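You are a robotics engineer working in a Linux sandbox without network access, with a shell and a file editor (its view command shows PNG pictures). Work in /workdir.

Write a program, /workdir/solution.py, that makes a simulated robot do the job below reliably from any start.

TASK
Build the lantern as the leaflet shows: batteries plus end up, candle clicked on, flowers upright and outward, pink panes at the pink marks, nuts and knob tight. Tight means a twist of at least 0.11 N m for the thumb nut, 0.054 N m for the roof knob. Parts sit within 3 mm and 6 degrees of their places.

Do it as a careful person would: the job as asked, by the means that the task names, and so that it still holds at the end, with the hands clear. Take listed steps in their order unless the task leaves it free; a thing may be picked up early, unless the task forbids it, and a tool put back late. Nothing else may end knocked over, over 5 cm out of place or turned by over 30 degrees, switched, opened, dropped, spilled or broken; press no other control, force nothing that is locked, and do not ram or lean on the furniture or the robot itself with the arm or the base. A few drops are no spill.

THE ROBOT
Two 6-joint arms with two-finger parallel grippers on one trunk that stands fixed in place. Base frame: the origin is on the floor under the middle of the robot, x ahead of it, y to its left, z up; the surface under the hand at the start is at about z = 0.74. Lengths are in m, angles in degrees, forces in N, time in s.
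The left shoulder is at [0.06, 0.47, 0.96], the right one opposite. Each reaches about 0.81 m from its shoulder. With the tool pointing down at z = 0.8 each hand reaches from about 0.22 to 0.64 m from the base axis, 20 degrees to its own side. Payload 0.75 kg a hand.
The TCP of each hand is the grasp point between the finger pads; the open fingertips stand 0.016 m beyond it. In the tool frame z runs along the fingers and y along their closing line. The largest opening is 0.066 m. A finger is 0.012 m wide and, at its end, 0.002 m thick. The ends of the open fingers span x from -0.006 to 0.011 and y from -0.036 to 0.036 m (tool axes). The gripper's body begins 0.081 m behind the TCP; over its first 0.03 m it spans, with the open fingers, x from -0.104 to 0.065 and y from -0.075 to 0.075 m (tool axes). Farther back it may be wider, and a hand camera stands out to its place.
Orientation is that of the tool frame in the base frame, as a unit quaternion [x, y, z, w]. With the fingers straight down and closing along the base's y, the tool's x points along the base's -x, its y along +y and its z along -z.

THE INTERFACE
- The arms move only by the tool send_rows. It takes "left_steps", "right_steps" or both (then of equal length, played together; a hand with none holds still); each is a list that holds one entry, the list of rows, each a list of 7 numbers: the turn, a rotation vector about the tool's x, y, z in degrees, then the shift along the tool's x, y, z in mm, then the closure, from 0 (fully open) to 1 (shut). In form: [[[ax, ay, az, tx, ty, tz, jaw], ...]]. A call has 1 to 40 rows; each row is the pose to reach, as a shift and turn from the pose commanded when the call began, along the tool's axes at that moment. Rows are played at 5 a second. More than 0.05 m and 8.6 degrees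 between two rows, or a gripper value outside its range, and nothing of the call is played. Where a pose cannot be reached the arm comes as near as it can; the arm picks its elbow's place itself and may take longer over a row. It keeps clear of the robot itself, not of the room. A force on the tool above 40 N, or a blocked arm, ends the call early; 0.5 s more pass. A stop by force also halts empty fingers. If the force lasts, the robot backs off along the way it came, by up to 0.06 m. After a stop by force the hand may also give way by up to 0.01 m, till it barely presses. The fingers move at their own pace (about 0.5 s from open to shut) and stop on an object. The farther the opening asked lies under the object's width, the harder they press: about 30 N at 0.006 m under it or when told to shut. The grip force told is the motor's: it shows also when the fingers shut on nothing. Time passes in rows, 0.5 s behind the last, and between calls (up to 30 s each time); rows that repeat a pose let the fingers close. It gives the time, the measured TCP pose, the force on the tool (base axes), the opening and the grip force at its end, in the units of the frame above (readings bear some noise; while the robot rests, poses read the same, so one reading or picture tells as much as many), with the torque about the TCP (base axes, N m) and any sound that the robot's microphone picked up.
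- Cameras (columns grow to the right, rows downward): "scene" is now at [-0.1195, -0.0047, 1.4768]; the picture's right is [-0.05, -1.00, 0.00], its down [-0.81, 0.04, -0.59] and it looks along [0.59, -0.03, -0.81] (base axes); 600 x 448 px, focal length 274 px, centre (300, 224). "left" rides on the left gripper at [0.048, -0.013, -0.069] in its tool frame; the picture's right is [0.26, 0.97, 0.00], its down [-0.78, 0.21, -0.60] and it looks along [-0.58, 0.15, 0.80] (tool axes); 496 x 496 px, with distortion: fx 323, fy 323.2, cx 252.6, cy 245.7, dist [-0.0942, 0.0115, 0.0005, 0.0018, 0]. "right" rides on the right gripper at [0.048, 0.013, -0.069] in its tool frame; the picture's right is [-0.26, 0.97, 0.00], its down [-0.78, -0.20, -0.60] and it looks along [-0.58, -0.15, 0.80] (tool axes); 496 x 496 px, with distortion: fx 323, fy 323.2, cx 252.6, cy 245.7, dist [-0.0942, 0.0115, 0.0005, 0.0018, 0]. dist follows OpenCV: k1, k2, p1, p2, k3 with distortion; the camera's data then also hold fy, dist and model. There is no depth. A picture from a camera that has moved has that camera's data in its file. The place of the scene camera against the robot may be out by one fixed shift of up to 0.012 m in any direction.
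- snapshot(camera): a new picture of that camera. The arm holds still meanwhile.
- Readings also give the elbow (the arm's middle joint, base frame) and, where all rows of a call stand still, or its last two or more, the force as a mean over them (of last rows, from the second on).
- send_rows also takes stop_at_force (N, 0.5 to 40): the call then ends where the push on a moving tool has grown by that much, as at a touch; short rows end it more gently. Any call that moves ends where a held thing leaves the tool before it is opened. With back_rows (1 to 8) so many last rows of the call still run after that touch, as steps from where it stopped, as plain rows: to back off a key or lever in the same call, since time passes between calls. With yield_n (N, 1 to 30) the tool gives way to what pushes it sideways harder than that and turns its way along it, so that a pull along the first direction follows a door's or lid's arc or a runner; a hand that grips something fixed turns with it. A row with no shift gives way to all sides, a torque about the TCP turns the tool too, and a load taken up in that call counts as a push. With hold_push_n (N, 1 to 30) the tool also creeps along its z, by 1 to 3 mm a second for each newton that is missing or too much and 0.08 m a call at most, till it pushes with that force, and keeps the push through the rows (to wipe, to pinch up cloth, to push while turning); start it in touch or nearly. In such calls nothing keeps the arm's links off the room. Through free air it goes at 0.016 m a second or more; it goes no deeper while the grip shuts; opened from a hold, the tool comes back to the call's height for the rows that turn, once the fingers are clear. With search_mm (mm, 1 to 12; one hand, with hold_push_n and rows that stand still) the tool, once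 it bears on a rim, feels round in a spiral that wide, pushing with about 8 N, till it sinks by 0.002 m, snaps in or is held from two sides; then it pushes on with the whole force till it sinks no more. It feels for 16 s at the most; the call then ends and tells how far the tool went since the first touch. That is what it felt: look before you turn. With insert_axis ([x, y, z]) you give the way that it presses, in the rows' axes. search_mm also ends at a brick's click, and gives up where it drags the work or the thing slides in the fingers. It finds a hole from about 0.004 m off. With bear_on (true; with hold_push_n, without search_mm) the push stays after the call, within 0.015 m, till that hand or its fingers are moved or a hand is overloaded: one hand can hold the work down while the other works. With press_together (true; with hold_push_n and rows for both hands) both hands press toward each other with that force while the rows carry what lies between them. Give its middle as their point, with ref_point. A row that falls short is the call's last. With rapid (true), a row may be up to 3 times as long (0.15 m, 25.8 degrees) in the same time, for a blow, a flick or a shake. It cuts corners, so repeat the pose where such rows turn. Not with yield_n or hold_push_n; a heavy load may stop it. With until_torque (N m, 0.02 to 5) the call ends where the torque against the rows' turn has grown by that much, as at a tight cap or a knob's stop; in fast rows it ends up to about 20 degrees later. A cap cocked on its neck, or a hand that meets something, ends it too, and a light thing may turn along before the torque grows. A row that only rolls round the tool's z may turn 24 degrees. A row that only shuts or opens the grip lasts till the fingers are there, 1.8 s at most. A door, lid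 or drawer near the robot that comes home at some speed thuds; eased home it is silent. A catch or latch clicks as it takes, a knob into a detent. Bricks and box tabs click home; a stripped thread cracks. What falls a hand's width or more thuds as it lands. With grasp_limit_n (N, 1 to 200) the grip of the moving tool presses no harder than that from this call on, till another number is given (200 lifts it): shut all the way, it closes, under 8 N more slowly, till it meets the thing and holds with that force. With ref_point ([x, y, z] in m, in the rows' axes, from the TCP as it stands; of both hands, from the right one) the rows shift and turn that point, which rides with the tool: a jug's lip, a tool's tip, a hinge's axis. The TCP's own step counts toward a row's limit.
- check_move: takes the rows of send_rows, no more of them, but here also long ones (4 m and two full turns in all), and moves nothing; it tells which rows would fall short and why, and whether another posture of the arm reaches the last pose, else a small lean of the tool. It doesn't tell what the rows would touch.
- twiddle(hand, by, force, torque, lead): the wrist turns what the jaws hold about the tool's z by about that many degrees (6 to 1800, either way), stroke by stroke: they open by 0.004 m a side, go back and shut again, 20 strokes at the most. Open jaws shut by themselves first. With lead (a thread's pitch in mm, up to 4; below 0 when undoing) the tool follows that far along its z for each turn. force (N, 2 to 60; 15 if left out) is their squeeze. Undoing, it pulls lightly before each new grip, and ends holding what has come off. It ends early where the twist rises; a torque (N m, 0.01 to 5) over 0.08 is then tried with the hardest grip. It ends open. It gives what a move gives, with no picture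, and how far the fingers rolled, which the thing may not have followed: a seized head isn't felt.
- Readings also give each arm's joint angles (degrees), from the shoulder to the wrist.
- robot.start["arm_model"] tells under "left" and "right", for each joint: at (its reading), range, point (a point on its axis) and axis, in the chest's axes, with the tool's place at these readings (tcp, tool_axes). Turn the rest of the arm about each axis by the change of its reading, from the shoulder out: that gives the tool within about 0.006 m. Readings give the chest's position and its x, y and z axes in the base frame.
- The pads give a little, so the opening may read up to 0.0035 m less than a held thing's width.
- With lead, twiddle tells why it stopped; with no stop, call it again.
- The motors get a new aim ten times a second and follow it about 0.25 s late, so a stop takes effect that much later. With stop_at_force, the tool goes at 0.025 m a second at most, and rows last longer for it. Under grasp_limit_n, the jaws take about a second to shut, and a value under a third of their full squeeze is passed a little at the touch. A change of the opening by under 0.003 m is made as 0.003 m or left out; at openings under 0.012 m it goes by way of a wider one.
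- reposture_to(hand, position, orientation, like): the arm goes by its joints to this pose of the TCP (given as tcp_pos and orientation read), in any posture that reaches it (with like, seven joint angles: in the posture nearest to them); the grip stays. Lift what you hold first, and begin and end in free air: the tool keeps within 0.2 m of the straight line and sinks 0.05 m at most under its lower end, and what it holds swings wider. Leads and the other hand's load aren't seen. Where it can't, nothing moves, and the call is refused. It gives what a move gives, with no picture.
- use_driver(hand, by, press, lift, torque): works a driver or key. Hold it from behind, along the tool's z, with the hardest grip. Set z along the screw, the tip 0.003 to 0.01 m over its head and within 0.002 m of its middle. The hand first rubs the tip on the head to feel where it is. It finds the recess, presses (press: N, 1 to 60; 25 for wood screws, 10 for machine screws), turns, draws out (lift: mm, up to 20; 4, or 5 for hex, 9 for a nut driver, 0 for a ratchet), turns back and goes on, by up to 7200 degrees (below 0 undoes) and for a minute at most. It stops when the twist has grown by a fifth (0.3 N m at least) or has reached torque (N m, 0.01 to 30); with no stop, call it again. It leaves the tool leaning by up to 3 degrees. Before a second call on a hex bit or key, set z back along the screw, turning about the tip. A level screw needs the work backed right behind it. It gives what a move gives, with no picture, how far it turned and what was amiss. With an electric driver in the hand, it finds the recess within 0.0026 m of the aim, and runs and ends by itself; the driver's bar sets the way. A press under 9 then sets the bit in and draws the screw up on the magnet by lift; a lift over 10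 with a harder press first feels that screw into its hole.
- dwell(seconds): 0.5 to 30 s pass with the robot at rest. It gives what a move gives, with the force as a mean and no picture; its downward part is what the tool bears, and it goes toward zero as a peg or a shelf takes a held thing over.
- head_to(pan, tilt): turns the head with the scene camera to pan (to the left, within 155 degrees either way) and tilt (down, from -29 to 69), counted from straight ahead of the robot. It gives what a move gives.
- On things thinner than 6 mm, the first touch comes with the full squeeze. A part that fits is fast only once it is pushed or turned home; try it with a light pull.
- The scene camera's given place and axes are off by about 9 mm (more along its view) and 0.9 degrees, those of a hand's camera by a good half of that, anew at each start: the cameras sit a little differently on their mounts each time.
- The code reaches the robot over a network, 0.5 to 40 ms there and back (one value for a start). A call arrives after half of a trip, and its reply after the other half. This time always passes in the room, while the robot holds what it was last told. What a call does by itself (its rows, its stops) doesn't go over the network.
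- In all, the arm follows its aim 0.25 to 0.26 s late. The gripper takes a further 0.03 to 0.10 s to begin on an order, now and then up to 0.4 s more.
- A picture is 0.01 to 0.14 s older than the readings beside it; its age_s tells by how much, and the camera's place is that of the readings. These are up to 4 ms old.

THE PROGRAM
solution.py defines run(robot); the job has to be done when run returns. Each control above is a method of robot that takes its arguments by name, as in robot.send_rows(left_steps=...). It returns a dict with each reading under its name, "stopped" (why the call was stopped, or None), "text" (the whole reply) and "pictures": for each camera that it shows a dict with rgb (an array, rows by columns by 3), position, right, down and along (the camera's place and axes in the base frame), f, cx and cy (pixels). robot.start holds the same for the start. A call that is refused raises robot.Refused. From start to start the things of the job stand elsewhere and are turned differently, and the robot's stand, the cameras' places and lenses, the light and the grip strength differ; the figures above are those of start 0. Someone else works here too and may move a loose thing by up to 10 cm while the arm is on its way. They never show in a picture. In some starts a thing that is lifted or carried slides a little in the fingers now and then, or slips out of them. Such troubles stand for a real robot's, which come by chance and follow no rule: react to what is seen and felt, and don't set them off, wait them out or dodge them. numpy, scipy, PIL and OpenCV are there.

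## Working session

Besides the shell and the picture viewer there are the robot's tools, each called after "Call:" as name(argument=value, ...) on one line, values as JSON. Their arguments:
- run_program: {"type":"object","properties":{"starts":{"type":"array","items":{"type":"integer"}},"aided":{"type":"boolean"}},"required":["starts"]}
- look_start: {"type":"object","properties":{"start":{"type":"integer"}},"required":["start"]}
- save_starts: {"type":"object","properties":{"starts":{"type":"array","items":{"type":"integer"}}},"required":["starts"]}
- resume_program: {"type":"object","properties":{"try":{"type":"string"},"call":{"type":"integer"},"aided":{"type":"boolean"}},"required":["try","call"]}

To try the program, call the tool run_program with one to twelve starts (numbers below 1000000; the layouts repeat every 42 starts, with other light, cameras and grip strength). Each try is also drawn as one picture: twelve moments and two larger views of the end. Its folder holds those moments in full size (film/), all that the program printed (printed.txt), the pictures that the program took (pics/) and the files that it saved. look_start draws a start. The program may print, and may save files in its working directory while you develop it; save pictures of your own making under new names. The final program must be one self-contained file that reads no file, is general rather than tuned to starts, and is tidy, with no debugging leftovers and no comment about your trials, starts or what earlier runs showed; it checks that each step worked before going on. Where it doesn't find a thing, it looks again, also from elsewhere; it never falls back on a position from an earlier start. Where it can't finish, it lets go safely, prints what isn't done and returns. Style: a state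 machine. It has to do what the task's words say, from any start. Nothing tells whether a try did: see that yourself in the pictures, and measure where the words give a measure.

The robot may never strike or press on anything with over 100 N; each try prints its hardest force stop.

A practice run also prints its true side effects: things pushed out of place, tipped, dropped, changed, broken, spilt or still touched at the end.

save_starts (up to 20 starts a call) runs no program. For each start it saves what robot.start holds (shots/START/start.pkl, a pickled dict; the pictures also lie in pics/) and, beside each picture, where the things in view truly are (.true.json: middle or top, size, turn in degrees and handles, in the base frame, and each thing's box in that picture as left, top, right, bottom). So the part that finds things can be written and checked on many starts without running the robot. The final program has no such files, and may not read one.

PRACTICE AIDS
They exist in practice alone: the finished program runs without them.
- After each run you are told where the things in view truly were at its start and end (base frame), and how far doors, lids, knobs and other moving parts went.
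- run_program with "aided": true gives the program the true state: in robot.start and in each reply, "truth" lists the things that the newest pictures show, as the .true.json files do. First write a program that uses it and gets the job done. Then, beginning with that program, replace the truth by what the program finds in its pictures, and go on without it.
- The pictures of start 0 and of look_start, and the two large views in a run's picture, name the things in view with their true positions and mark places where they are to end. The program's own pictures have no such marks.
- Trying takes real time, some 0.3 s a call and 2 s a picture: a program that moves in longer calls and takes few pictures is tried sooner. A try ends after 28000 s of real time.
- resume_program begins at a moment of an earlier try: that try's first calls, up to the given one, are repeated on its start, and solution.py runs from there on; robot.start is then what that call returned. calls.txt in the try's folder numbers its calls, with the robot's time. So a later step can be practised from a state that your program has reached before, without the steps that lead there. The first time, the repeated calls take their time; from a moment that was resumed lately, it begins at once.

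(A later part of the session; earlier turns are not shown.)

```bash
cd /workdir/runs; sed -n 85,200p 044_start101/printed.txt | cut -c1-220
```

```text
  chain 2.52 place left 24
[145] place battery
  in hand [0.64 0.9 ] [ 0.29 -0.44 -1.2  -0.15 -2.38  0.12] wide [{'r': None, 'b': 72}, {'r': None, 'b': 73}] [-1.98 -1.22 -0.35]
  hover miss [-0.68 -0.66 -2.33] [-0.85 -1.93  0.  ]
  entered [-0.98 -1.72 -5.32]
  down 20.0 [ 0.58 -3.18  7.96]
  in hand [0.64 0.78] [ 0.11  0.19  0.71  0.19  0.28 -0.19] wide [{'r': None, 'b': 79}, {'r': None, 'b': 72}] [-1.71 -1.3  -0.38]
  hover miss [ 0.31 -0.37 -1.78] [-0.86 -1.31  0.  ]
  entered [-1.57  0.64 -6.06]
  down 20.0 [ 1.64 -2.65  7.6 ]
  in hand [0.62 0.8 ] [-0.19  0.06 -0.57  0.06 -0.03 -0.07] wide [{'r': None, 'b': 74}, {'r': None, 'b': 72}] [-1.84 -1.33 -0.31]
  hover miss [ 0.42 -0.13  0.03] [-0.69 -2.05  0.  ]
  entered [-0.89 -1.56 -5.25]
  down 20.0 [ 1.18 -3.05  8.08]
  in hand [0.66 0.82] [ 0.22  0.01  0.26  0.15  0.38 -0.13] wide [{'r': None, 'b': 79}, {'r': None, 'b': 72}] [-1.54 -1.31 -0.37]
  hover miss [-0.71  1.15 -1.6 ] [0.09 0.86 0.  ]
  entered [-0.81  2.59 -5.79]
  down 20.0 [ 2.17 -0.76  7.78]
Trouble: the battery does not go in
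[186] recover battery
  in hand [0.66] [-0.2   0.14  0.44  0.08  0.62 -0.1 ] wide [{'r': None, 'b': 74}] [-0.48 -2.71 -0.17]
[187] plan battery
  chain 3.95 place left 24
[187] place battery
  in hand [0.73 0.79] [ 0.38  0.01 -1.38  0.09 -1.9  -0.08] wide [{'r': None, 'b': 74}, {'r': None, 'b': 72}] [-0.39 -2.7  -0.2 ]
  hover miss [ 0.35 -0.04 -0.62] [-0.12 -1.15  0.  ]
  entered [ 0.42 -0.16 -5.4 ]
  down 20.0 [ 1.99 -2.2   7.54]
  in hand [0.67 0.74] [ 0.27  0.06  0.53  0.1   0.07 -0.08] wide [{'r': None, 'b': 76}, {'r': None, 'b': 72}] [-0.27 -2.9  -0.26]
  hover miss [ 0.27  0.53 -0.77] [-0.16 -0.06  0.  ]
  entered [ 0.08  0.23 -5.83]
  down 20.0 [ 2.54 -1.81  7.18]
  in hand [0.67 0.77] [ 0.16 -0.03 -0.34 -0.06 -0.15  0.06] wide [{'r': None, 'b': 76}, {'r': None, 'b': 74}] [ 0.   -3.01 -0.22]
  hover miss [-0.6  -0.08 -1.95] [-1.39 -1.32 -0.  ]
  entered [-1.71  0.33 -6.21]
  down 20.0 [-0.11 -2.42  6.83]
  in hand [0.64 0.69] [-0.39  0.06  0.08 -0.08  0.22  0.08] wide [{'r': None, 'b': 74}, {'r': None, 'b': 73}] [-0.01 -3.01 -0.28]
  hover miss [ 0.31  0.53 -0.68] [ 0.16 -0.84  0.  ]
  entered [-0.05 -1.14 -5.7 ]
  down 20.0 [ 1.92 -3.23  7.44]
Trouble: the battery does not go in
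[225] recover battery
  in hand [0.61] [ 0.02 -0.17  0.2  -0.08  0.45  0.09] wide [{'r': None, 'b': 74}] [ 0.19 -3.12 -0.22]
[226] plan battery
  chain 8.18 place left 24
[226] place battery
  in hand [0.63 0.76] [ 0.03 -0.01 -0.07  0.02 -0.25 -0.02] wide [{'r': None, 'b': 75}, {'r': None, 'b': 73}] [ 0.13 -3.16 -0.2 ]
  hover miss [ 0.23 -0.16  0.23] [ 0.29 -1.55  0.  ]
  entered [ 0.35 -1.29 -5.4 ]
  down 20.0 [ 1.91 -2.94  7.65]
  in hand [0.62 0.72] [ 0.3  -0.09 -0.27 -0.4  -0.24  0.35] wide [{'r': None, 'b': 73}, {'r': None, 'b': 73}] [ 0.09 -3.4  -0.18]
  hover miss [-0.04 -0.08 -0.47] [-0.85 -1.49  0.  ]
  entered [ 0.29  0.13 -5.95]
  down 20.0 [ 1.28 -1.96  7.15]
  in hand [0.63 0.68] [ 0.35 -0.35  0.74 -0.76 -0.27  0.64] wide [{'r': None, 'b': 74}, {'r': None, 'b': 73}] [ 0.2  -3.46 -0.2 ]
  hover miss [-0.35  0.17 -0.41] [ 0.36 -1.01  0.  ]
  entered [-0.78 -0.89 -7.17]
  down 20.0 [ 0.89 -2.7   6.2 ]
  in hand [0.64 0.76] [-0.4   0.34 -0.69  0.38  0.   -0.34] wide [{'r': None, 'b': 74}, {'r': None, 'b': 73}] [ 0.31 -3.48 -0.24]
  hover miss [ 2.23  1.91 -0.15] [ 2.14 -0.37  0.  ]
  entered [ 4.92 -0.62  0.91]
  entered [0.78 2.15 1.23]
  entered [-2.72 -0.08 -6.13]
  down 20.0 [ 1.02 -5.06  6.94]
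Trouble: the battery does not go in
[269] recover battery
  in hand [0.68] [-0.48 -0.22  0.25 -0.28  2.11  0.3 ] wide [{'r': None, 'b': 74}] [ 0.44 -3.35 -0.21]
[270] plan battery
  chain 9.67 place left 24
[270] place battery
  in hand [0.64 0.81] [-0.01  0.3   0.21  1.01 -0.52 -0.9 ] wide [{'r': None, 'b': 75}, {'r': None, 'b': 73}] [ 0.43 -3.37 -0.24]
  hover miss [ 0.18 -0.01 -1.55] [-1.14 -1.37  0.  ]
  entered [-0.52 -0.04 -5.16]
  down 20.0 [ 1.83 -2.8   8.7 ]
  in hand [0.62 0.81] [ 0.27 -0.08  0.11  0.07 -0.21 -0.05] wide [{'r': None, 'b': 75}, {'r': None, 'b': 73}] [ 0.48 -3.46 -0.22]
  hover miss [ 0.63  0.34 -1.32] [ 0.51 -0.76  0.  ]
  entered [ 0.76  0.39 -5.62]
  down 20.0 [ 2.28 -1.39  7.77]
  in hand [0.62 0.82] [-0.09  0.05 -0.27 -0.06 -0.11  0.05] wide [{'r': None, 'b': 75}, {'r': None, 'b': 73}] [ 0.6  -3.7  -0.29]
  hover miss [0.44 0.53 0.08] [ 0.37 -1.35  0.  ]
  entered [ 1.8   0.11 -4.9 ]
  down 20.0 [ 3.84 -2.03  8.33]
  in hand [0.62 0.76] [-0.7  -0.02 -0.88  0.09  0.14 -0.08] wide [{'r': None, 'b': 74}, {'r': None, 'b': 73}] [ 0.95 -4.23 -0.21]
  hover miss [ 0.12 -0.1   2.51] [ 0.5  -1.33  0.  ]
  entered [ 1.69 -0.34 -3.68]
  down 20.0 [ 3.71 -2.32  9.89]
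Trouble: the battery does not go in
[312] recover battery
  in hand [0.68] [ 1.65 -0.03  1.19 -0.52 -1.83  0.43] wide [{'r': None, 'b': 79}] [ 1.56 -4.75 -0.31]
[313] plan battery
  chain 13.12 place left 24
[313] place battery
  in hand [0.62] [ 0.76  0.04  1.44 -0.19  0.67  0.16] wide [{'r': None, 'b': 77}, {'r': None, 'b': 73}] [ 1.45 -4.72 -0.29]
  hover miss [-0.63 -0.44  0.58] [-0.44 -2.5   0.  ]
  entered [-1.44  0.15 -9.04]
  down 20.0 [ 0.48 -2.58  4.26]
[330] verify battery
  seat (array([0.91, 0.59]), array([-0.62, -1.36, -1.22,  0.37, -0.1 , -0.01]))
  seated [-0.62 -1.36 -1.22  0.37 -0.1  -0.01] base [ 1.55 -4.66 -0.23]
[332] advance battery
[332] choose 
  time 919 cpu 52
[332] inspect candle
  seen [ -84. -291.   27.] [('ndle', 72, 88, 2, 89), ('ndle', 72, 88, 2, 89), ('ndle', 56, 88, 2, 88), ('ndle', 58, 66, 2, 90)]
[340] plan candle
  chain 1.84 place right 0.0
[340] pick candle
  before grasp 0.62 137 [ 0.13  0.67  0.13 -0.13 -0.03  0.08]
  approach miss [-0.34 -0.29 -0.25]
  gap 53.2 of 54.0
  in hand [0.72] [-0.09 -0.13 -0.36 -0.16  0.27  0.44] wide [{'r': None, 'b': None}] [ 1.55 -4.66 -0.23]
[349] plan candle
  chain 1.6 place right 0.0
[349] place candle
  in hand [0.77 0.61] [ 0.03 -0.2   0.9  -0.07  0.1   0.21] wide [{'r': None, 'b': None}, {'r': None, 'b': 74}] [ 1.6  -4.87 -0.27]
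  hover miss [ 0.09  0.37 -1.54] [1.75 1.19 0.  ]
```

```bash
cd /workdir/runs; sed -n 380,600p 044_start101/printed.txt | cut -c1-200
```

```text
  gap 1.9 of 3.0
  in hand [0.67 0.8 ] [-0.1   0.13  0.83  0.05  0.57  0.02] wide [{'r': None, 'b': None}, {'r': 72, 'b': 68}] [ 2.46 -3.7  -0.04]
[661] plan pink pane
  chain 7.71 hand_over  24
[661] hand_over pink pane
  in hand [0.91 0.94] [ 1.08  0.56  4.64  0.39 -0.98  0.17] wide [{'r': None, 'b': None}, {'r': None, 'b': None}] [ 2.46 -3.7  -0.04]
  approach miss [ 0.45 -0.97 -0.2 ]
  gap 1.9 of 3.0
  in hand [0.46 0.92] [-0.58 -0.85 -0.11 -0.38  0.47 -0.03]  [{'r': None, 'b': None}, {'r': None, 'b': 75}] [ 2.43 -3.73 -0.03]
[679] plan pink pane
  chain 2.62 place right 24
[679] place pink pane
  in hand [0.57 0.77] [ 3.4   0.51 -5.25  0.28 -0.96  0.13] wide [{'r': None, 'b': None}, {'r': 89, 'b': 74}] [ 2.41 -3.69 -0.03]
Trouble: the arm does not reach
[687] recover pink pane
  in hand [0.54] [-1.12 -0.14  0.59 -0.34 -0.2  -0.18] wide [{'r': None, 'b': None}] [ 2.41 -3.69 -0.03]
[690] plan pink pane
  chain 7.25 place right 24
[690] place pink pane
  in hand [0.63 0.79] [ 1.6   0.27 -0.87  0.5   0.12  0.29] wide [{'r': None, 'b': None}, {'r': 89, 'b': 73}] [ 2.41 -3.69 -0.04]
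Trouble: the arm does not reach
[697] recover pink pane
  in hand [0.55] [-0.03  0.07  0.13  0.01 -0.21 -0.06] wide [{'r': None, 'b': None}] [ 2.41 -3.69 -0.04]
[700] plan pink pane
  chain 11.93 place right 24
[700] place pink pane
  in hand [0.54 0.83] [-0.36 -0.12  0.19 -0.19  0.26  0.04] wide [{'r': None, 'b': None}, {'r': 89, 'b': 73}] [ 2.4  -3.67 -0.04]
Trouble: the arm does not reach
[707] recover pink pane
  in hand [0.55] [-0.34 -0.1   0.31 -0.14  0.06  0.03] wide [{'r': None, 'b': None}] [ 2.4  -3.67 -0.04]
[710] plan pink pane
  chain 12.45 hand_over  24
[710] hand_over pink pane
  in hand [0.7  0.74] [ 1.06  0.4  -0.28  0.32 -0.1  -0.17] wide [{'r': None, 'b': None}, {'r': 67, 'b': None}] [ 2.38 -3.68 -0.04]
  approach miss [ 1.12 -0.65 -1.  ]
  gap 1.9 of 3.0
  in hand [0.52 0.81] [ 1.1   0.19 -0.23  0.14  0.08 -0.14] wide [{'r': 82, 'b': None}, {'r': None, 'b': None}] [ 2.36 -3.66 -0.04]
[726] plan pink pane
  chain 6.94 hand_over  24
[726] hand_over pink pane
  in hand [0.75 0.73] [ 0.53 -0.44 -1.79 -0.01  0.02  0.11] wide [{'r': None, 'b': None}, {'r': None, 'b': None}] [ 2.36 -3.66 -0.04]
  approach miss [-1.08 -1.23 -0.5 ]
  gap 1.9 of 3.0
  in hand [0.79 0.73] [ 0.35  0.09 -2.26 -0.03  0.28  0.07] wide [{'r': None, 'b': None}, {'r': 75, 'b': None}] [ 2.35 -3.65 -0.04]
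[745] plan pink pane
  chain 2.62 place right 24
[745] place pink pane
  in hand [0.78 0.71] [ 0.43 -0.15 -0.5   0.04 -0.37 -0.03] wide [{'r': None, 'b': None}, {'r': 82, 'b': 70}] [ 2.35 -3.62 -0.03]
  hover miss [-1.12 -0.13  2.59] [1.26 0.63 0.  ]
  hover miss [-0.08 -0.79 -0.43] [ 1.76 -0.4   0.  ]
  entered [ 1.7  -1.26 -8.51]
  entered [ -1.94  -1.36 -13.1 ]
  in hand [0.82 0.7 ] [ 0.16 -0.04  0.45  0.08 -0.24 -0.23] wide [{'r': None, 'b': None}, {'r': 85, 'b': 70}] [ 2.33 -3.47 -0.01]
  down 90.4 [-1.86 -0.59 -6.32]
  down 72.8 [-1.67 -0.95 -5.57]
  down 55.2 [-2.33 -1.56 -4.92]
  down 37.6 [-2.41 -0.97 -0.86]
  down 20.0 [1.22 1.05 1.78]
[775] verify pink pane
  seat (array([0.77]), array([ 0.47,  0.09,  0.63, -0.04, -0.19,  0.49]))
  seat (array([0.85, 0.92]), array([ 0.69,  0.01,  0.06, -0.17, -0.06,  0.46]))
  seated [ 0.69  0.01  0.06 -0.17 -0.06  0.46] base [ 2.37 -3.97  0.16]
[786] advance pink pane
[786] choose 
  time 2093 cpu 95
[786] inspect blue pane
  seen [   3. -310.   56.] [('pane', 78, 74, 2, 3), ('pane', 78, 75, 2, 3)]
[792] plan blue pane
  chain 0.62 place right 24
[792] pick blue pane
  before grasp 0.76 82 [ 0.21 -0.11  0.01  0.3  -0.06 -0.09]
  approach miss [-0.96 -0.75  1.3 ]
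  gap 1.9 of 3.0
  in hand [0.71] [ 0.73  0.06 -1.14 -0.03 -0.18  0.15] wide [{'r': None, 'b': None}] [ 2.39 -3.85  0.18]
[806] plan blue pane
  chain 0.26 place right 24
[806] place blue pane
  in hand [0.8  0.73] [-0.59 -0.12 -0.12  0.   -0.1  -0.02] wide [{'r': None, 'b': None}, {'r': 81, 'b': 68}] [ 2.39 -3.9   0.16]
  hover miss [-0.36  0.3  -2.58] [ 1.03 -0.34  0.  ]
  hover miss [ 0.38 -0.87 -0.62] [1.77 0.45 0.  ]
  entered [  0.47  -0.58 -11.26]
  entered [-3.1   1.25 -8.58]
  in hand [0.68 0.71] [ 0.03 -0.   -0.04  0.06  0.21 -0.1 ] wide [{'r': None, 'b': None}, {'r': 82, 'b': 71}] [ 2.31 -4.22  0.07]
  down 90.4 [-1.3  -0.83 -3.81]
  down 72.8 [-1.25 -0.35 -2.59]
  down 55.2 [-1.32 -0.34 -3.22]
  down 37.6 [-1.17 -0.69 -2.03]
  down 20.0 [-1.26  0.47 -7.28]
[834] verify blue pane
  seat (array([0.89, 0.97]), array([-0.01, -0.41, -0.78, -0.29, -0.49, -0.25]))
  seated [-0.01 -0.41 -0.78 -0.29 -0.49 -0.25] base [ 2.84 -3.7   0.12]
[836] advance blue pane
[836] choose 
  time 2223 cpu 99
[836] inspect blue pane
  seen [  73. -310.   56.] [('pane', 80, 90, 2, 3), ('pane', 80, 87, 2, 3)]
[845] plan blue pane
  chain 1.72 place right 24
[845] pick blue pane
  before grasp 0.85 67 [ 0.35  0.43  0.06 -0.36  0.03 -0.23]
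  approach miss [-0.65  0.09 -0.39]
  gap 1.9 of 3.0
  in hand [0.69] [-0.3  -0.66 -1.02  0.71 -0.53 -1.32] wide [{'r': 56, 'b': 51}] [ 2.49 -3.63  0.12]
[858] plan blue pane
  chain 0.94 place right 24
[858] place blue pane
   !! call 860 stopped: stopped in row 4 (right hand): the force on the tool passed its limit at 40 N (the readings are from after the stop); the commanded pose is now the measured one
Trouble: the right arm was stopped: stopped in row 4 (right hand): the force on the tool passed its limit at 40 N (the readings are from after the stop); the commanded pose is now the measured one
[860] recover blue pane
  in hand [0.72] [-0.37  0.06 -0.06  0.53 -0.22 -0.3 ] wide [{'r': 63, 'b': 52}] [ 2.35 -3.7   0.1 ]
[861] plan blue pane
  chain 4.88 place right 24
[861] place blue pane
  in hand [0.66 0.8 ] [ 0.33  0.17  1.1  -1.43  0.27  1.65] wide [{'r': None, 'b': None}, {'r': 78, 'b': 63}] [ 2.12 -3.74  0.12]
  hover miss [-0.72  0.88 -1.53] [-0.94 -1.79  0.  ]
  hover miss [ 1.58 -2.14  1.71] [-0.06 -2.52  0.  ]
  entered [ 2.71 -2.02 -6.53]
  entered [5.72 0.07 0.32]
  entered [ 4.33 -2.74  0.16]
  entered [ 3.48 -0.16 -0.13]
  entered [ 1.97 -0.94 -0.65]
  in hand [0.69 0.76] [-0.07  0.11 -0.49  0.1  -1.85 -0.02] wide [{'r': None, 'b': None}, {'r': 77, 'b': 65}] [ 1.52 -3.73  0.12]
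  hover miss [-1.2  -2.03 -1.66] [-0.54 -2.76  0.  ]
  hover miss [0.29 1.83 5.63] [-0.74  0.02  0.  ]
  entered [-0.5   1.24 -9.95]
  entered [0.49 2.58 0.07]
  entered [ 1.1  -0.12 -2.54]
  entered [ 1.09  0.54 -2.57]
  entered [-1.18 -2.83 -9.27]
  in hand [0.71 0.8 ] [ 0.04  0.01  0.23 -0.06  1.05 -0.49] wide [{'r': None, 'b': None}, {'r': 81, 'b': 64}] [ 1.68 -3.74  0.14]
  down 90.4 [ 0.37  0.51 -3.  ]
  down 72.8 [-0.11  0.22 -5.36]
  down 55.2 [-0.29  0.2  -3.45]
  down 37.6 [-1.43 -0.08 -3.29]
  down 20.0 [-1.35 -0.28 -9.22]
[913] verify blue pane
  seat (array([0.63, 0.9 ]), array([ 0.  ,  0.69,  0.4 , -0.34,  0.1 , -0.44]))
  seated [ 0.    0.69  0.4  -0.34  0.1  -0.44] base [ 0.83 -4.31  0.06]
[915] advance blue pane
[915] choose 
  time 2499 cpu 104
[915] inspect pink pane
  seen [  73. -180.   56.] [('pane', 80, 100, 2, 3), ('pane', 80, 99, 2, 3)]
[925] plan pink pane
  chain 0.69 place right 24
[925] pick pink pane
  before grasp 0.8 129 [ 0.17  0.32  0.04 -0.1  -0.01 -0.03]
  approach miss [ 0.72 -0.86  0.87]
  gap 1.9 of 3.0
  in hand [0.83] [ 0.18  0.08 -0.24 -0.22 -0.02  0.21] wide [{'r': None, 'b': 76}] [ 1.02 -4.36  0.01]
[937] plan pink pane
  chain 0.35 place right 24
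[937] place pink pane
  in hand [0.77 0.82] [-0.32 -0.28 -0.34  0.24  0.03 -0.08] wide [{'r': None, 'b': None}, {'r': 78, 'b': 70}] [ 1.07 -4.34  0.02]
  hover miss [ 0.4   1.2  -0.06] [2.66 2.22 0.  ]
  hover miss [0.1  0.71 2.92] [3.98 0.49 0.  ]
  entered [ 0.12 -1.41 -9.13]
  entered [-3.11  0.54 -6.05]
  in hand [0.81 0.74] [ 0.15  0.08 -0.14  0.05 -0.24 -0.13] wide [{'r': None, 'b': None}, {'r': 76, 'b': 68}] [ 1.29 -4.28 -0.06]
  down 90.4 [-2.52 -1.2  -1.76]
  down 72.8 [-2.37 -0.72 -0.89]
  down 55.2 [-2.09 -0.7  -1.53]
  down 37.6 [-2.32 -1.25 -2.09]
  down 20.0 [-2.21 -0.88 -6.12]
[965] verify pink pane
  seat (array([0.89, 0.97]), array([ 0.49, -0.  , -0.84, -0.07, -0.48, -0.43]))
  seated [ 0.49 -0.   -0.84 -0.07 -0.48 -0.43] base [ 1.17 -4.39 -0.04]
[967] advance pink pane
[967] choose 
  time 2629 cpu 108
[967] inspect top frame
  seen [-90. 300.  17.] [('rame', 69, 75, 2, 0), ('rame', 69, 75, 2, 0), ('rame', 69, 75, 2, 0), ('rame', 29, 73, 0, 0)]
[975] plan top frame
  chain 2.11 place left 0.0
[975] pick top frame
  before grasp 0.74 311 [ 0.43  0.18  0.13  0.2   0.   -0.13]
  approach miss [0.87 0.49 0.29]
  gap 29.6 of 30.0
  in hand [0.6] [-0.21 -0.29  0.49 -0.1  -0.24  0.19] wide [{'r': 50, 'b': 60}] [ 1.18 -4.4  -0.02]
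[985] plan top frame
  chain 1.36 place left 0.0
[985] place top frame
  in hand [0.69 0.75] [-0.33 -0.09 -0.26 -0.05  0.07 -0.36] wide [{'r': None, 'b': None}, {'r': None, 'b': 64}] [ 1.26 -4.28 -0.03]
  hover miss [0.27 0.28 1.63] [0.24 0.37 0.  ]
  entered [ 0.63 -0.93 -3.87]
  down -4.0 [ 0.95 -2.5   6.05]
  in hand [0.67 0.81] [ 0.07 -0.11 -0.08 -0.03  0.89  0.04] wide [{'r': None, 'b': None}, {'r': None, 'b': 69}] [ 0.28 -4.81 -0.07]
  hover miss [-0.17  0.84 -5.79] [-0.23  1.27  0.  ]
  entered [ 0.34  0.51 -4.43]
  down -4.0 [ 1.09 -0.66  6.61]
  in hand [0.67 0.76] [ 0.12  0.13 -0.16  0.08  0.49 -0.17] wide [{'r': None, 'b': None}, {'r': None, 'b': 67}] [ 0.6  -4.71  0.02]
  hover miss [0.06 0.48 0.  ] [-0.12  0.84  0.  ]
  entered [ 0.69  0.75 -9.33]
  down -4.0 [ 0.81 -0.62  6.3 ]
  in hand [0.7  0.79] [-0.15 -0.06  0.15 -0.04  0.73 -0.21] wide [{'r': None, 'b': None}, {'r': None, 'b': 68}] [ 0.67 -4.7   0.08]
  hover miss [ 0.34  0.6  -3.13] [0.79 0.08 0.  ]
  entered [ 0.12  0.04 -8.64]
  down -4.0 [ 0.77 -0.66  6.23]
Trouble: the top frame does not go in
[1029] recover top frame
  in hand [0.73] [-0.23  0.08  0.09 -0.14  0.62 -0.09] wide [{'r': None, 'b': None}] [ 0.9  -4.58  0.04]
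[1030] plan top frame
  chain 4.83 place left 0.0
[1030] place top frame
  in hand [0.69 0.76] [ 0.31  0.22 -0.39 -0.06  0.03 -0.09] wide [{'r': 83, 'b': None}, {'r': None, 'b': 64}] [ 0.79 -4.5   0.07]
  hover miss [ 0.4  -0.04  0.39] [ 0.08 -0.93  0.  ]
  entered [ 1.56 -1.78  0.1 ]
  entered [-0.65  0.33 -9.53]
  down -4.0 [ 0.76 -1.02  0.56]
[1045] verify top frame
  seat (array([0.77, 0.72]), array([-0.39, -0.03,  0.42,  0.05, -0.03, -0.57]))
  seated [-0.39 -0.03  0.42  0.05 -0.03 -0.57] base [ 1.02 -4.86  0.04]
[1047] advance top frame
[1047] choose 
  time 2837 cpu 114
[1047] inspect thumb nut
  seen [-199. -218.    7.] [(' nut', 80, 99, 2, 0), (' nut', 80, 100, 2, 0), (' nut', 43, 94, 2, 13), (' nut', 41, 87, 1, 179)]
[1055] plan thumb nut
  chain 2.21 place right 7
[1055] pick thumb nut
  before grasp 0.84 120 [-1.4   0.78 -0.1  -0.2  -0.01  0.  ]
```

View /workdir/runs/044_start101/film.png

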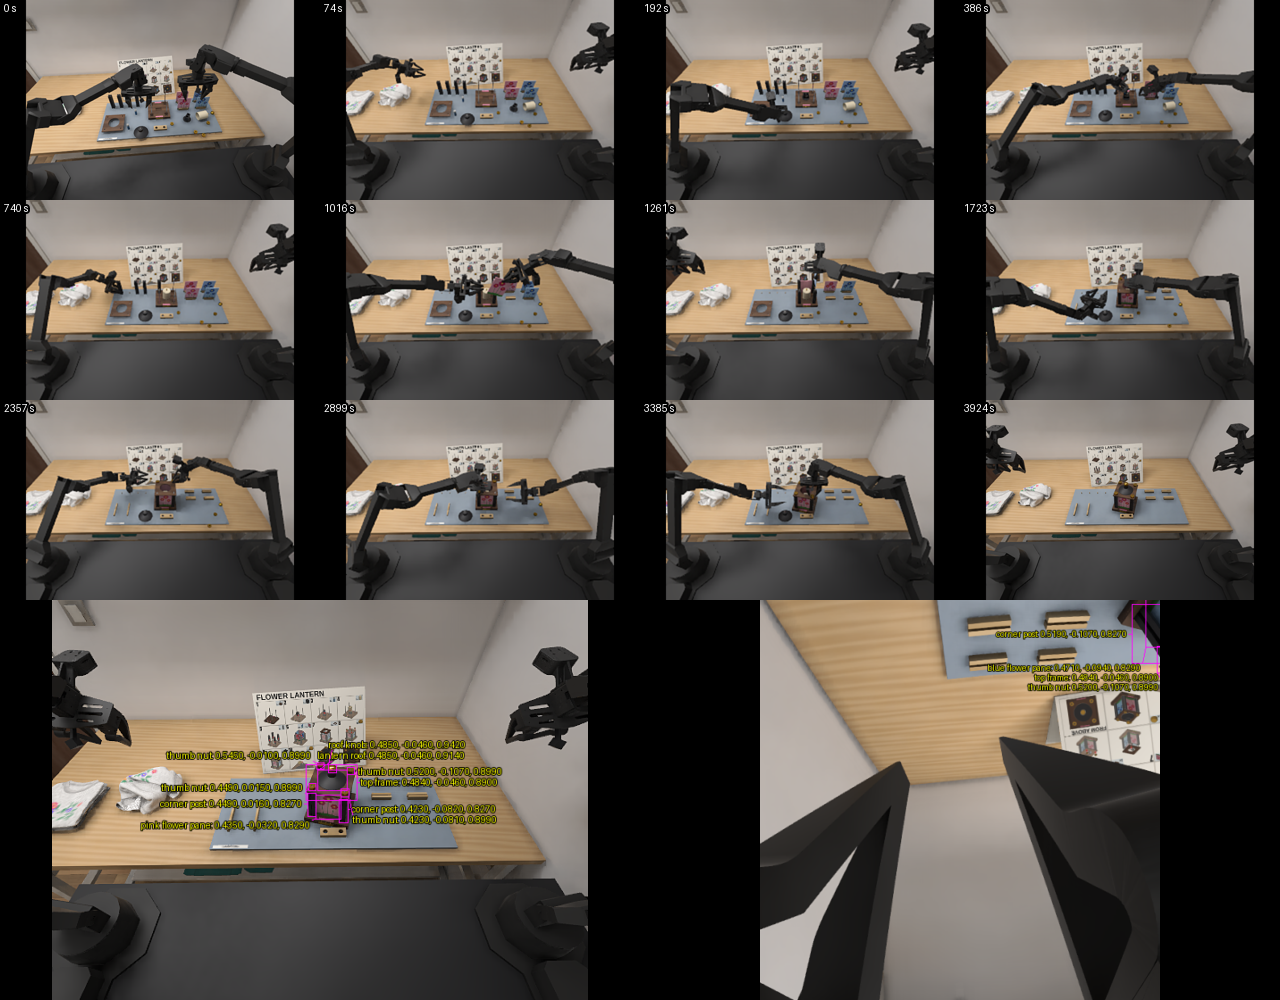

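```bash
cd /workdir/src; cat s50_arm.py; cat s55_cell.py
```

```text
from s30_vision import *


# ---------------------------------------------------------------- moving an arm

STIFFNESS = np.array([80, 225, 240, 30, 80, 9]) * 1000.0


class Trouble(Exception):
    """A step did not go as planned."""


def travel(a, b):
    """How far the hand's farthest corner moves between tool poses."""
    corners = np.array([[0, 0, 60.0], [-100, 0, -90], [0, 75, -90], [0, -75, -90]])
    return length(apply(a, corners) - apply(b, corners)).max(-1)


def subdivide(corners, step):
    """Postures along the straight joint path through the corners, about step mm apart."""
    path = [corners[0]]
    for a, b in zip(corners, corners[1:]):
        T = forward(np.linspace(a, b, 5))[0]
        path += list(np.linspace(a, b, int(travel(T[:-1], T[1:]).sum() / step) + 2)[1:])


class Arm:
    """One arm: its readings, its calibration, and commands that allow for sag and friction.

    In a tight place its way_out holds the fingers' opening and the shift that get the hand free.
    """

    def __init__(self, robot, hand):
        self.robot, self.hand, self.partner = robot, hand, None
        self.cal = Calibration(hand, np.eye(4))
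        self.held, self.grip, self.width = None, None, 0.0
        self.way_out = None
        self.jaw = 0.0
        self.bias, self.side = np.zeros(6), np.zeros(6)
        self.friction = np.array([0.1, 0.75, 0.2, 0.1, 0.1, 0.1]) * DEG
        self.heard, self.astray = "", False
        self.read(robot.start)
        self.aim = self.q.copy()
        self.command = forward(self.q)[0]

    def read(self, reply):
        p, quaternion = (reply[f"{self.hand}_{key}"] for key in ("tcp_pos", "orientation"))
        self.q = backward(pose(1000 * np.array(p) - SHOULDER[self.hand], Rotation.from_quat(quaternion).as_matrix()))
        self.gap = 1000 * reply[f"{self.hand}_finger_gap"]
        self.force, self.torque = (np.array(reply[f"{self.hand}_{key}"]) for key in ("ft_force", "wrist_torque"))

    def call(self, control, **arguments):
        """Uses one of the robot's controls and takes both arms' readings from the reply."""
        reply = getattr(self.robot, control)(**arguments)
        self.read(reply)
        self.partner.read(reply)
        self.heard += "".join(line for line in reply["text"].splitlines() if line.startswith("heard"))
        return reply

    @property
    def tool(self):
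        return self.cal.tool(self.q)

    @property
    def empty(self):
        """Whether the fingers have shut farther than the held part allows."""
        return self.gap < max(self.width - 5, 0.4)

    @property
    def shape(self):
        return gripper_shape(self.hand, self.gap)

    def sag(self, q):
        wrist = length(forward(q)[1][3, :2])
        return np.array([0, 0.0022 * wrist, 0.5, 0, 0, 0]) * DEG + self.bias

    def rows(self, commands, jaws):
        """Poses (in the shoulder's frame, as read) and closures as the argument of send_rows."""
        steps, turn = [], np.zeros(3)
        for D, jaw in zip(inverse(self.command) @ np.array(commands), jaws):
            r = rot_log(D[:3, :3])
            turn = min((r, r - 2 * np.pi * unit(r)), key=lambda v: length(v - turn))
            steps.append([float(v) for v in (*turn / DEG, *D[:3, 3], jaw)])
        return {f"{self.hand}_steps": [steps]}

    def reaches(self, postures):
        """Asks the robot whether it would follow a path of postures to the end."""
        picks = np.unique(np.linspace(0, len(postures) - 1, 36).astype(int))
        commands = [forward(q - self.sag(q))[0] for q in np.asarray(postures)[picks]]
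        try:
            return "short" not in self.robot.check_move(**self.rows(commands, [self.jaw] * len(commands)))["text"]
        except self.robot.Refused:
            return False

    def send(self, commands, jaw=None, **options):
        """Plays poses as rows; returns why the robot stopped, or None."""
        jaws = np.broadcast_to(self.jaw if jaw is None else jaw, len(commands))
        rows, last = [], self.command
        for T, closure in zip(commands, jaws):
            x = offset(T, last)
            n = int(max(length(x[:3]) / 48, length(x[3:]) / (8.3 * DEG))) + 1
            rows += [(nudged(last, x * k / n), closure) for k in range(1, n + 1)]
            last = T
        for first in range(0, len(rows), 40):
            reply = self.call("send_rows", **self.rows(*zip(*rows[first:first + 40])), **options)
            self.command, self.jaw = rows[first:first + 40][-1]
            stopped = reply["stopped"] or ("out of reach" if "out of reach" in reply["text"] else None)
            if stopped:
                self.resume()
                self.astray = True
            if self.held and self.empty:
                raise Trouble(f"the {self.held.kind.name} slipped out of the fingers")
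            if stopped:
                return stopped
        return None

    def resume(self):
        """After the robot has set its own aim, takes the present posture as the one commanded."""
        self.aim, self.side = self.q.copy(), np.zeros(6)
        self.command = forward(self.q - self.sag(self.q))[0]

    def play(self, postures, strain=0.0):
        """Goes through postures, one per row, leading each moving joint by its friction and by a strain.

        When the shoulder starts the other way, its lead is changed over gently, or the arm would overshoot.
        """
        commands = []
        for q in postures:
            side = np.where(np.abs(q - self.aim) > 0.04 * DEG, np.sign(q - self.aim), self.side)
            leads = [(self.aim, self.side + share * (side - self.side)) for share in (0.6, 0.9) if not commands and side[1] != self.side[1]]
            commands += [forward(at - self.sag(at) + lead * self.friction + strain)[0] for at, lead in leads + [(q, side)]]
            self.aim, self.side = q, side
        return self.send(commands + commands[-1:])

    def strain(self, point, force):
        """How far the joints give when the hand pushes down at a point with a force."""
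        return -force * self.cal.by_joints(self.aim, point)[2] / STIFFNESS

    def adapt(self, before):
        """Learns sag and friction from where a slow move through free air came to rest."""
        miss = np.clip(self.q - self.aim, -DEG, DEG) * ((self.aim - before) * self.side > 0.5 * DEG)
        self.bias += 0.2 * miss
        self.friction = np.clip(self.friction - 0.15 * miss * self.side, 0, 1.2 * DEG)

    def sweep(self, path, speeds):
        """A move through free air along postures, each passed at its speed in mm a row, easing in and out."""
        T = forward(path)[0]
        turns = length(Rotation.from_matrix(T[1:, :3, :3] @ np.swapaxes(T[:-1, :3, :3], 1, 2)).as_rotvec())
        way = np.r_[0, np.cumsum(np.maximum(length(np.diff(T[:, :3, 3], axis=0)), turns / DEG * 5.5) / speeds[1:] + 1e-6)]
        n = int(way[-1]) + 3
        pace = np.minimum(np.minimum(np.arange(1, n + 1), np.arange(n, 0, -1)), 3) + 0.0
        marks = np.cumsum(pace) / pace.sum() * way[-1]
        return self.play(np.stack([np.interp(marks, way, path[:, j]) for j in range(6)], 1))

    def glide(self, goal, step=8.0, free=False, partly=False):
        """A straight move, step mm a row; if partly will do, as far as the arm reaches."""
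        before, start = self.aim, self.cal.tool(self.aim)
        x, n = offset(goal, start), int(travel(goal, start) / step) + 1
        postures = self.cal.joints(np.array([nudged(start, x * k / n) for k in range(1, n + 1)]))
        reached = np.cumprod(joint_room(postures) > -6 * DEG) > 0
        if not reached.all() and not partly:
            raise Trouble("the arm does not reach")
        stopped = self.play(postures[reached])
        if free and not stopped:
            self.adapt(before)
        return stopped

    def miss(self, goal, point):
        return apply(self.tool, point) - apply(goal, point)

    def settle(self, goal, point, tolerance=1.0, height=2.0, tries=4, correction=0.0):
        """Corrects the aim in free air until a point of the tool is read to be where the goal has it.

        Returns the correction, which is best kept for the next few millimetres.
        """
        correction = correction + np.zeros(3)
        for _ in range(tries):
            miss = self.miss(goal, point)
            miss *= np.r_[[length(miss[:2]) > tolerance] * 2, abs(miss[2]) > height]
            if not miss.any():
                break
            correction -= 0.7 * miss
            if length(correction) > 10:
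                raise Trouble(f"the {self.hand} hand is held back by something")
            if self.glide(shifted(goal, correction), 4.0):
                raise Trouble(f"the {self.hand} arm was stopped")
        return correction

    def relax(self):
        """Stops pushing on whatever the hand touches."""
        pushing = self.command
        self.resume()
        command, self.command = self.command, pushing
        self.send([command])

    def open_to(self, gap):
        """Sets the fingers' opening; if they meet something on their way apart, they give way to it."""
        jaw = float(np.clip(1 - gap / WIDEST, 0, 1))
        if abs(jaw - self.jaw) > 0.03:
            self.send([self.command] * 2, jaw)
            if self.gap < gap - 10:
                self.send([self.command] * 4, jaw)
            if self.gap < gap - 10:
                self.send([self.command] * 2, 1 - max(self.gap - 1, 0) / WIDEST)

    def shut(self, force=200):
        self.send([self.command] * 3, 1.0, grasp_limit_n=force)

    def repose(self, q):
        """Commands a posture outright, which also makes the commanded pose known again."""
        self.aim, self.side, self.astray = q, np.zeros(6), False
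        self.command = forward(q - self.sag(q))[0]
        self.call("reposture_to", hand=self.hand, position=list((self.command[:3, 3] + SHOULDER[self.hand]) / 1000),
                  orientation=list(Rotation.from_matrix(self.command[:3, :3]).as_quat()))
from s50_arm import *


# ---------------------------------------------------------------- the work cell: room to move, and looking

class Cell:
    """Both arms and all that is known to be around them; home is where the lantern is kept while it is built."""

    def __init__(self, robot):
        self.robot, self.kit = robot, np.eye(4)
        self.arms = [Arm(robot, hand) for hand in HANDS]
        self.arms[0].partner, self.arms[1].partner = self.arms[::-1]
        self.racks, self.ground = (racks_shape(), np.eye(4)), (ground_shape(), np.eye(4))
        self.fixed, self.leaflet, self.unknown = [self.racks, self.ground], [], []
        self.base, self.home = Part(BASE, np.eye(4)), np.zeros(3)
        self.parts = [self.base] + racked_parts()
        self.parts += [Part(kind, None) for kind in (HOLDER, BATTERY, BATTERY, CANDLE, NUT, NUT, NUT, NUT, ROOF, KNOB)]
        self.random = np.random.default_rng(0)

    def lay_out(self, kit, leaflet):
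        """Takes the kit's pose in the robot's frame, which also places the robot's own stand."""
        self.kit, self.leaflet = kit, leaflet
        for arm in self.arms:
            arm.cal = Calibration(arm.hand, kit)
        surroundings = Shape()
        surroundings.solid(apply(inverse(kit), cuboid((-200, 175), (-700, 700), (700, 845))), 40)
        surroundings.solid(cuboid((-900, 500), (WALL - 300, WALL), (-200, 900)), 1e4)
        self.fixed += [(surroundings, np.eye(4))] + leaflet

    def expect_anything(self, anything):
        """While parts are being looked for, the hands keep over all that could stand on the table."""
        shape = Shape()
        shape.solid(cuboid((-300, 220), (-540, 500), (TABLE, 90)), 1e3)
        self.unknown = [(shape, np.eye(4))] * anything

    def loose(self, *kinds):
        return [part for part in self.parts if part.kind in kinds and not part.built]

    def lost(self):
        return [part for part in self.parts if part.pose is None]

    def snapshot(self, camera):
        return Picture(self.robot.snapshot(camera=camera)["pictures"][camera])

    def holder(self, part):
        return next((arm for arm in self.arms if part and arm.held is part), None)

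    def things(self, without=()):
        """All that stands still."""
        held = [arm.held for arm in self.arms]
        return self.fixed + [(p.shape, p.pose) for p in self.parts if p.pose is not None and p not in held and p not in without]

    def burden(self, arm, without=()):
        """A forearm, its gripper and what that holds, as things."""
        load = [(arm.held.shape, arm.tool @ arm.grip)] if arm.held and arm.held not in without else []
        return [(FOREARM_SHAPE, arm.cal.forearm(arm.q)), (arm.shape, arm.tool)] + load

    def room(self, arm, q, enough=25.0, reserved=()):
        """The clearance of the arm, with what it holds, in each of the postures."""
        other = arm.partner
        things, T = self.things() + self.burden(other) + self.unknown + list(reserved), arm.cal.tool(q)
        gap = np.minimum(clearance(arm.shape, T, things, enough), clearance(FOREARM_SHAPE, arm.cal.forearm(q), things, enough))
        if arm.held:
            gap = np.minimum(gap, clearance(arm.held.shape, T @ arm.grip, things, enough))
        return np.minimum.reduce([gap, self.elbow_room(arm, q, other.q), arm.cal.forearm(q)[..., 1, 3] - WALL - 100])

    def apart(self, arm, q):
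        """The clearance between the arm in each of the postures and the other arm."""
        things = self.burden(arm.partner)
        return np.minimum.reduce([clearance(arm.shape, arm.cal.tool(q), things, 60.0), self.elbow_room(arm, q, arm.partner.q) + 15,
                                  clearance(FOREARM_SHAPE, arm.cal.forearm(q), things, 60.0)])

    def elbow_room(self, arm, q, other_q):
        """The clearance between the two arms' links."""
        blend = np.array([[np.interp(t, range(4), row) for row in np.eye(4)] for t in np.r_[0.5, 0.75, np.linspace(1, 3, 9)]])
        mine, theirs = (blend @ a.cal.skeleton(np.atleast_2d(joints)) for a, joints in ((arm, q), (arm.partner, other_q)))
        return length(mine[:, :, None] - theirs[:, None]).min((1, 2)) - 85

    def escapes(self, arm, q, margin):
        """Ways out from a posture, as (corners, room at the end): none, and straight ones that get no tighter."""
        T, here = arm.cal.tool(q), self.room(arm, q[None], margin)[0]
        ways, back = [([], here)], -T[:3, 2]
        for direction in (UP, back, unit(UP + back), unit(back * (1, 1, 0.1))):
            line = arm.cal.joints(shifted(T, np.arange(10, 171, 10)[:, None] * direction))
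            line = line[np.cumprod(joint_room(line) > -4 * DEG) > 0]
            room = self.room(arm, line, margin) if len(line) else np.zeros(0)
            room = room[np.cumprod(room > max(here - 1.5, min(here, 0.5))) > 0]
            free = [k for k in range(3, len(room)) if room[k] >= margin] or list(range(len(room)))[-1:]
            ways += [(list(line[k % 3:k + 1:3]), room[k]) for k in free[:7:6]]
        return ways

    def route(self, arm, goal, margin=20.0):
        """The corners of a joint path to the goal that keeps clear of everything, or None."""
        start = arm.aim
        outs, ins = self.escapes(arm, start, margin), self.escapes(arm, goal, margin)
        if ins[0][1] < 0.5:
            return None

        def clear(out, vias, way_in):
            path = subdivide([([start] + out[0])[-1], *vias, ([goal] + way_in[0])[-1]], 10.0)
            T = arm.cal.tool(path)
            need = np.minimum(np.minimum(out[1] - 1 + 0.2 * travel(T, T[0]), way_in[1] - 1 + 0.2 * travel(T, T[-1])), margin)
            return all((self.room(arm, path[k::3], margin) >= need[k::3]).all() for k in range(min(3, len(path))))

        def corners(out, vias, way_in):
            return out[0] + vias + way_in[0][::-1] + [goal]

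        def effort(option):
            steps = np.diff([start, *corners(*option)], axis=0) * (2, 2, 1.5, 0.6, 0.6, 0.4)
            return np.abs(steps).max(1).sum() - 0.03 * (option[0][1] + option[2][1])

        options = []
        for out, way_in, lift in itertools.product(outs, ins, (0, 12, 30)):
            ends = ([start] + out[0])[-1], ([goal] + way_in[0])[-1]
            options.append((out, [q - (0, lift * DEG, 0, 0, 0, 0) for q in ends if lift], way_in))
        options.sort(key=effort)
        for _ in range(80):
            via = (start + goal) / 2 + self.random.normal((0, -20, 0, 0, 0, 0), (15, 15, 20, 30, 25, 40)) * DEG
            out, way_in = (ways[self.random.integers(len(ways))] for ways in (outs, ins))
            options.append((out, [np.clip(via, JOINT_LOW, JOINT_HIGH)], way_in))
        free = itertools.islice((corners(*option) for option in options if clear(*option)), 4)
        return next((way for way in free if arm.reaches(subdivide([start, *way], 25.0))), None)

    def try_going(self, arm, goal, margin=20.0):
        """Moves an arm to a posture round all that is in the way, if there is such a way; it goes slowly where room is scarce."""
        if arm.astray and self.room(arm, arm.q[None])[0] > 15:
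            arm.repose(arm.q)
        corners = self.route(arm, goal, margin)
        if not corners:
            return False
        path = subdivide([arm.aim, *corners], 4.0)
        room = minimum_filter1d(np.repeat(self.room(arm, path[::3]), 3)[:len(path)], 9)
        stopped = arm.sweep(path, np.clip(2 * room - 2, 6, 28.0 if arm.held else 40.0))
        if stopped:
            raise Trouble(f"the {arm.hand} arm was stopped: {stopped}")
        return True

    def go(self, arm, goal):
        """Moves an arm to a posture; the other one makes way if it must and can."""
        other = arm.partner
        if not other.held and not self.parked(other):
            if self.apart(arm, goal)[0] > 40 and self.try_going(arm, goal):
                return
            self.park(other)
        if not self.try_going(arm, goal) and not self.try_going(arm, goal, 9.0):
            raise Trouble(f"no free way for the {arm.hand} arm")

    def open_hand(self, arm, gap):
        """Sets the opening of an empty hand, which first withdraws if the fingers have no room for that."""
        things = self.things() + self.burden(arm.partner)
        shapes = [gripper_shape(arm.hand, between) for between in np.linspace(arm.gap, gap, 4)[1:]]
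        if abs(gap - arm.gap) > 3 and min(clearance(shape, arm.tool, things)[0] for shape in shapes) < 8:
            self.park(arm)
        arm.open_to(gap)

    def rest_posture(self, arm):
        return np.array([-8 if arm.hand == "left" else 8, -28, 105, 0, 75, 0]) * DEG

    def parked(self, arm):
        return np.abs(arm.aim - self.rest_posture(arm)).max() < 3 * DEG

    def park(self, arm):
        """Brings an arm to rest; one that finds no way out is first raised a little."""
        for margin, rise in ((20.0, 0), (6.0, 0), (6.0, 40)):
            if rise:
                arm.glide(shifted(arm.tool, rise * UP), 4.0, partly=True)
            if self.parked(arm) or self.try_going(arm, self.rest_posture(arm), margin):
                return
        raise Trouble(f"the {arm.hand} arm cannot withdraw")
```

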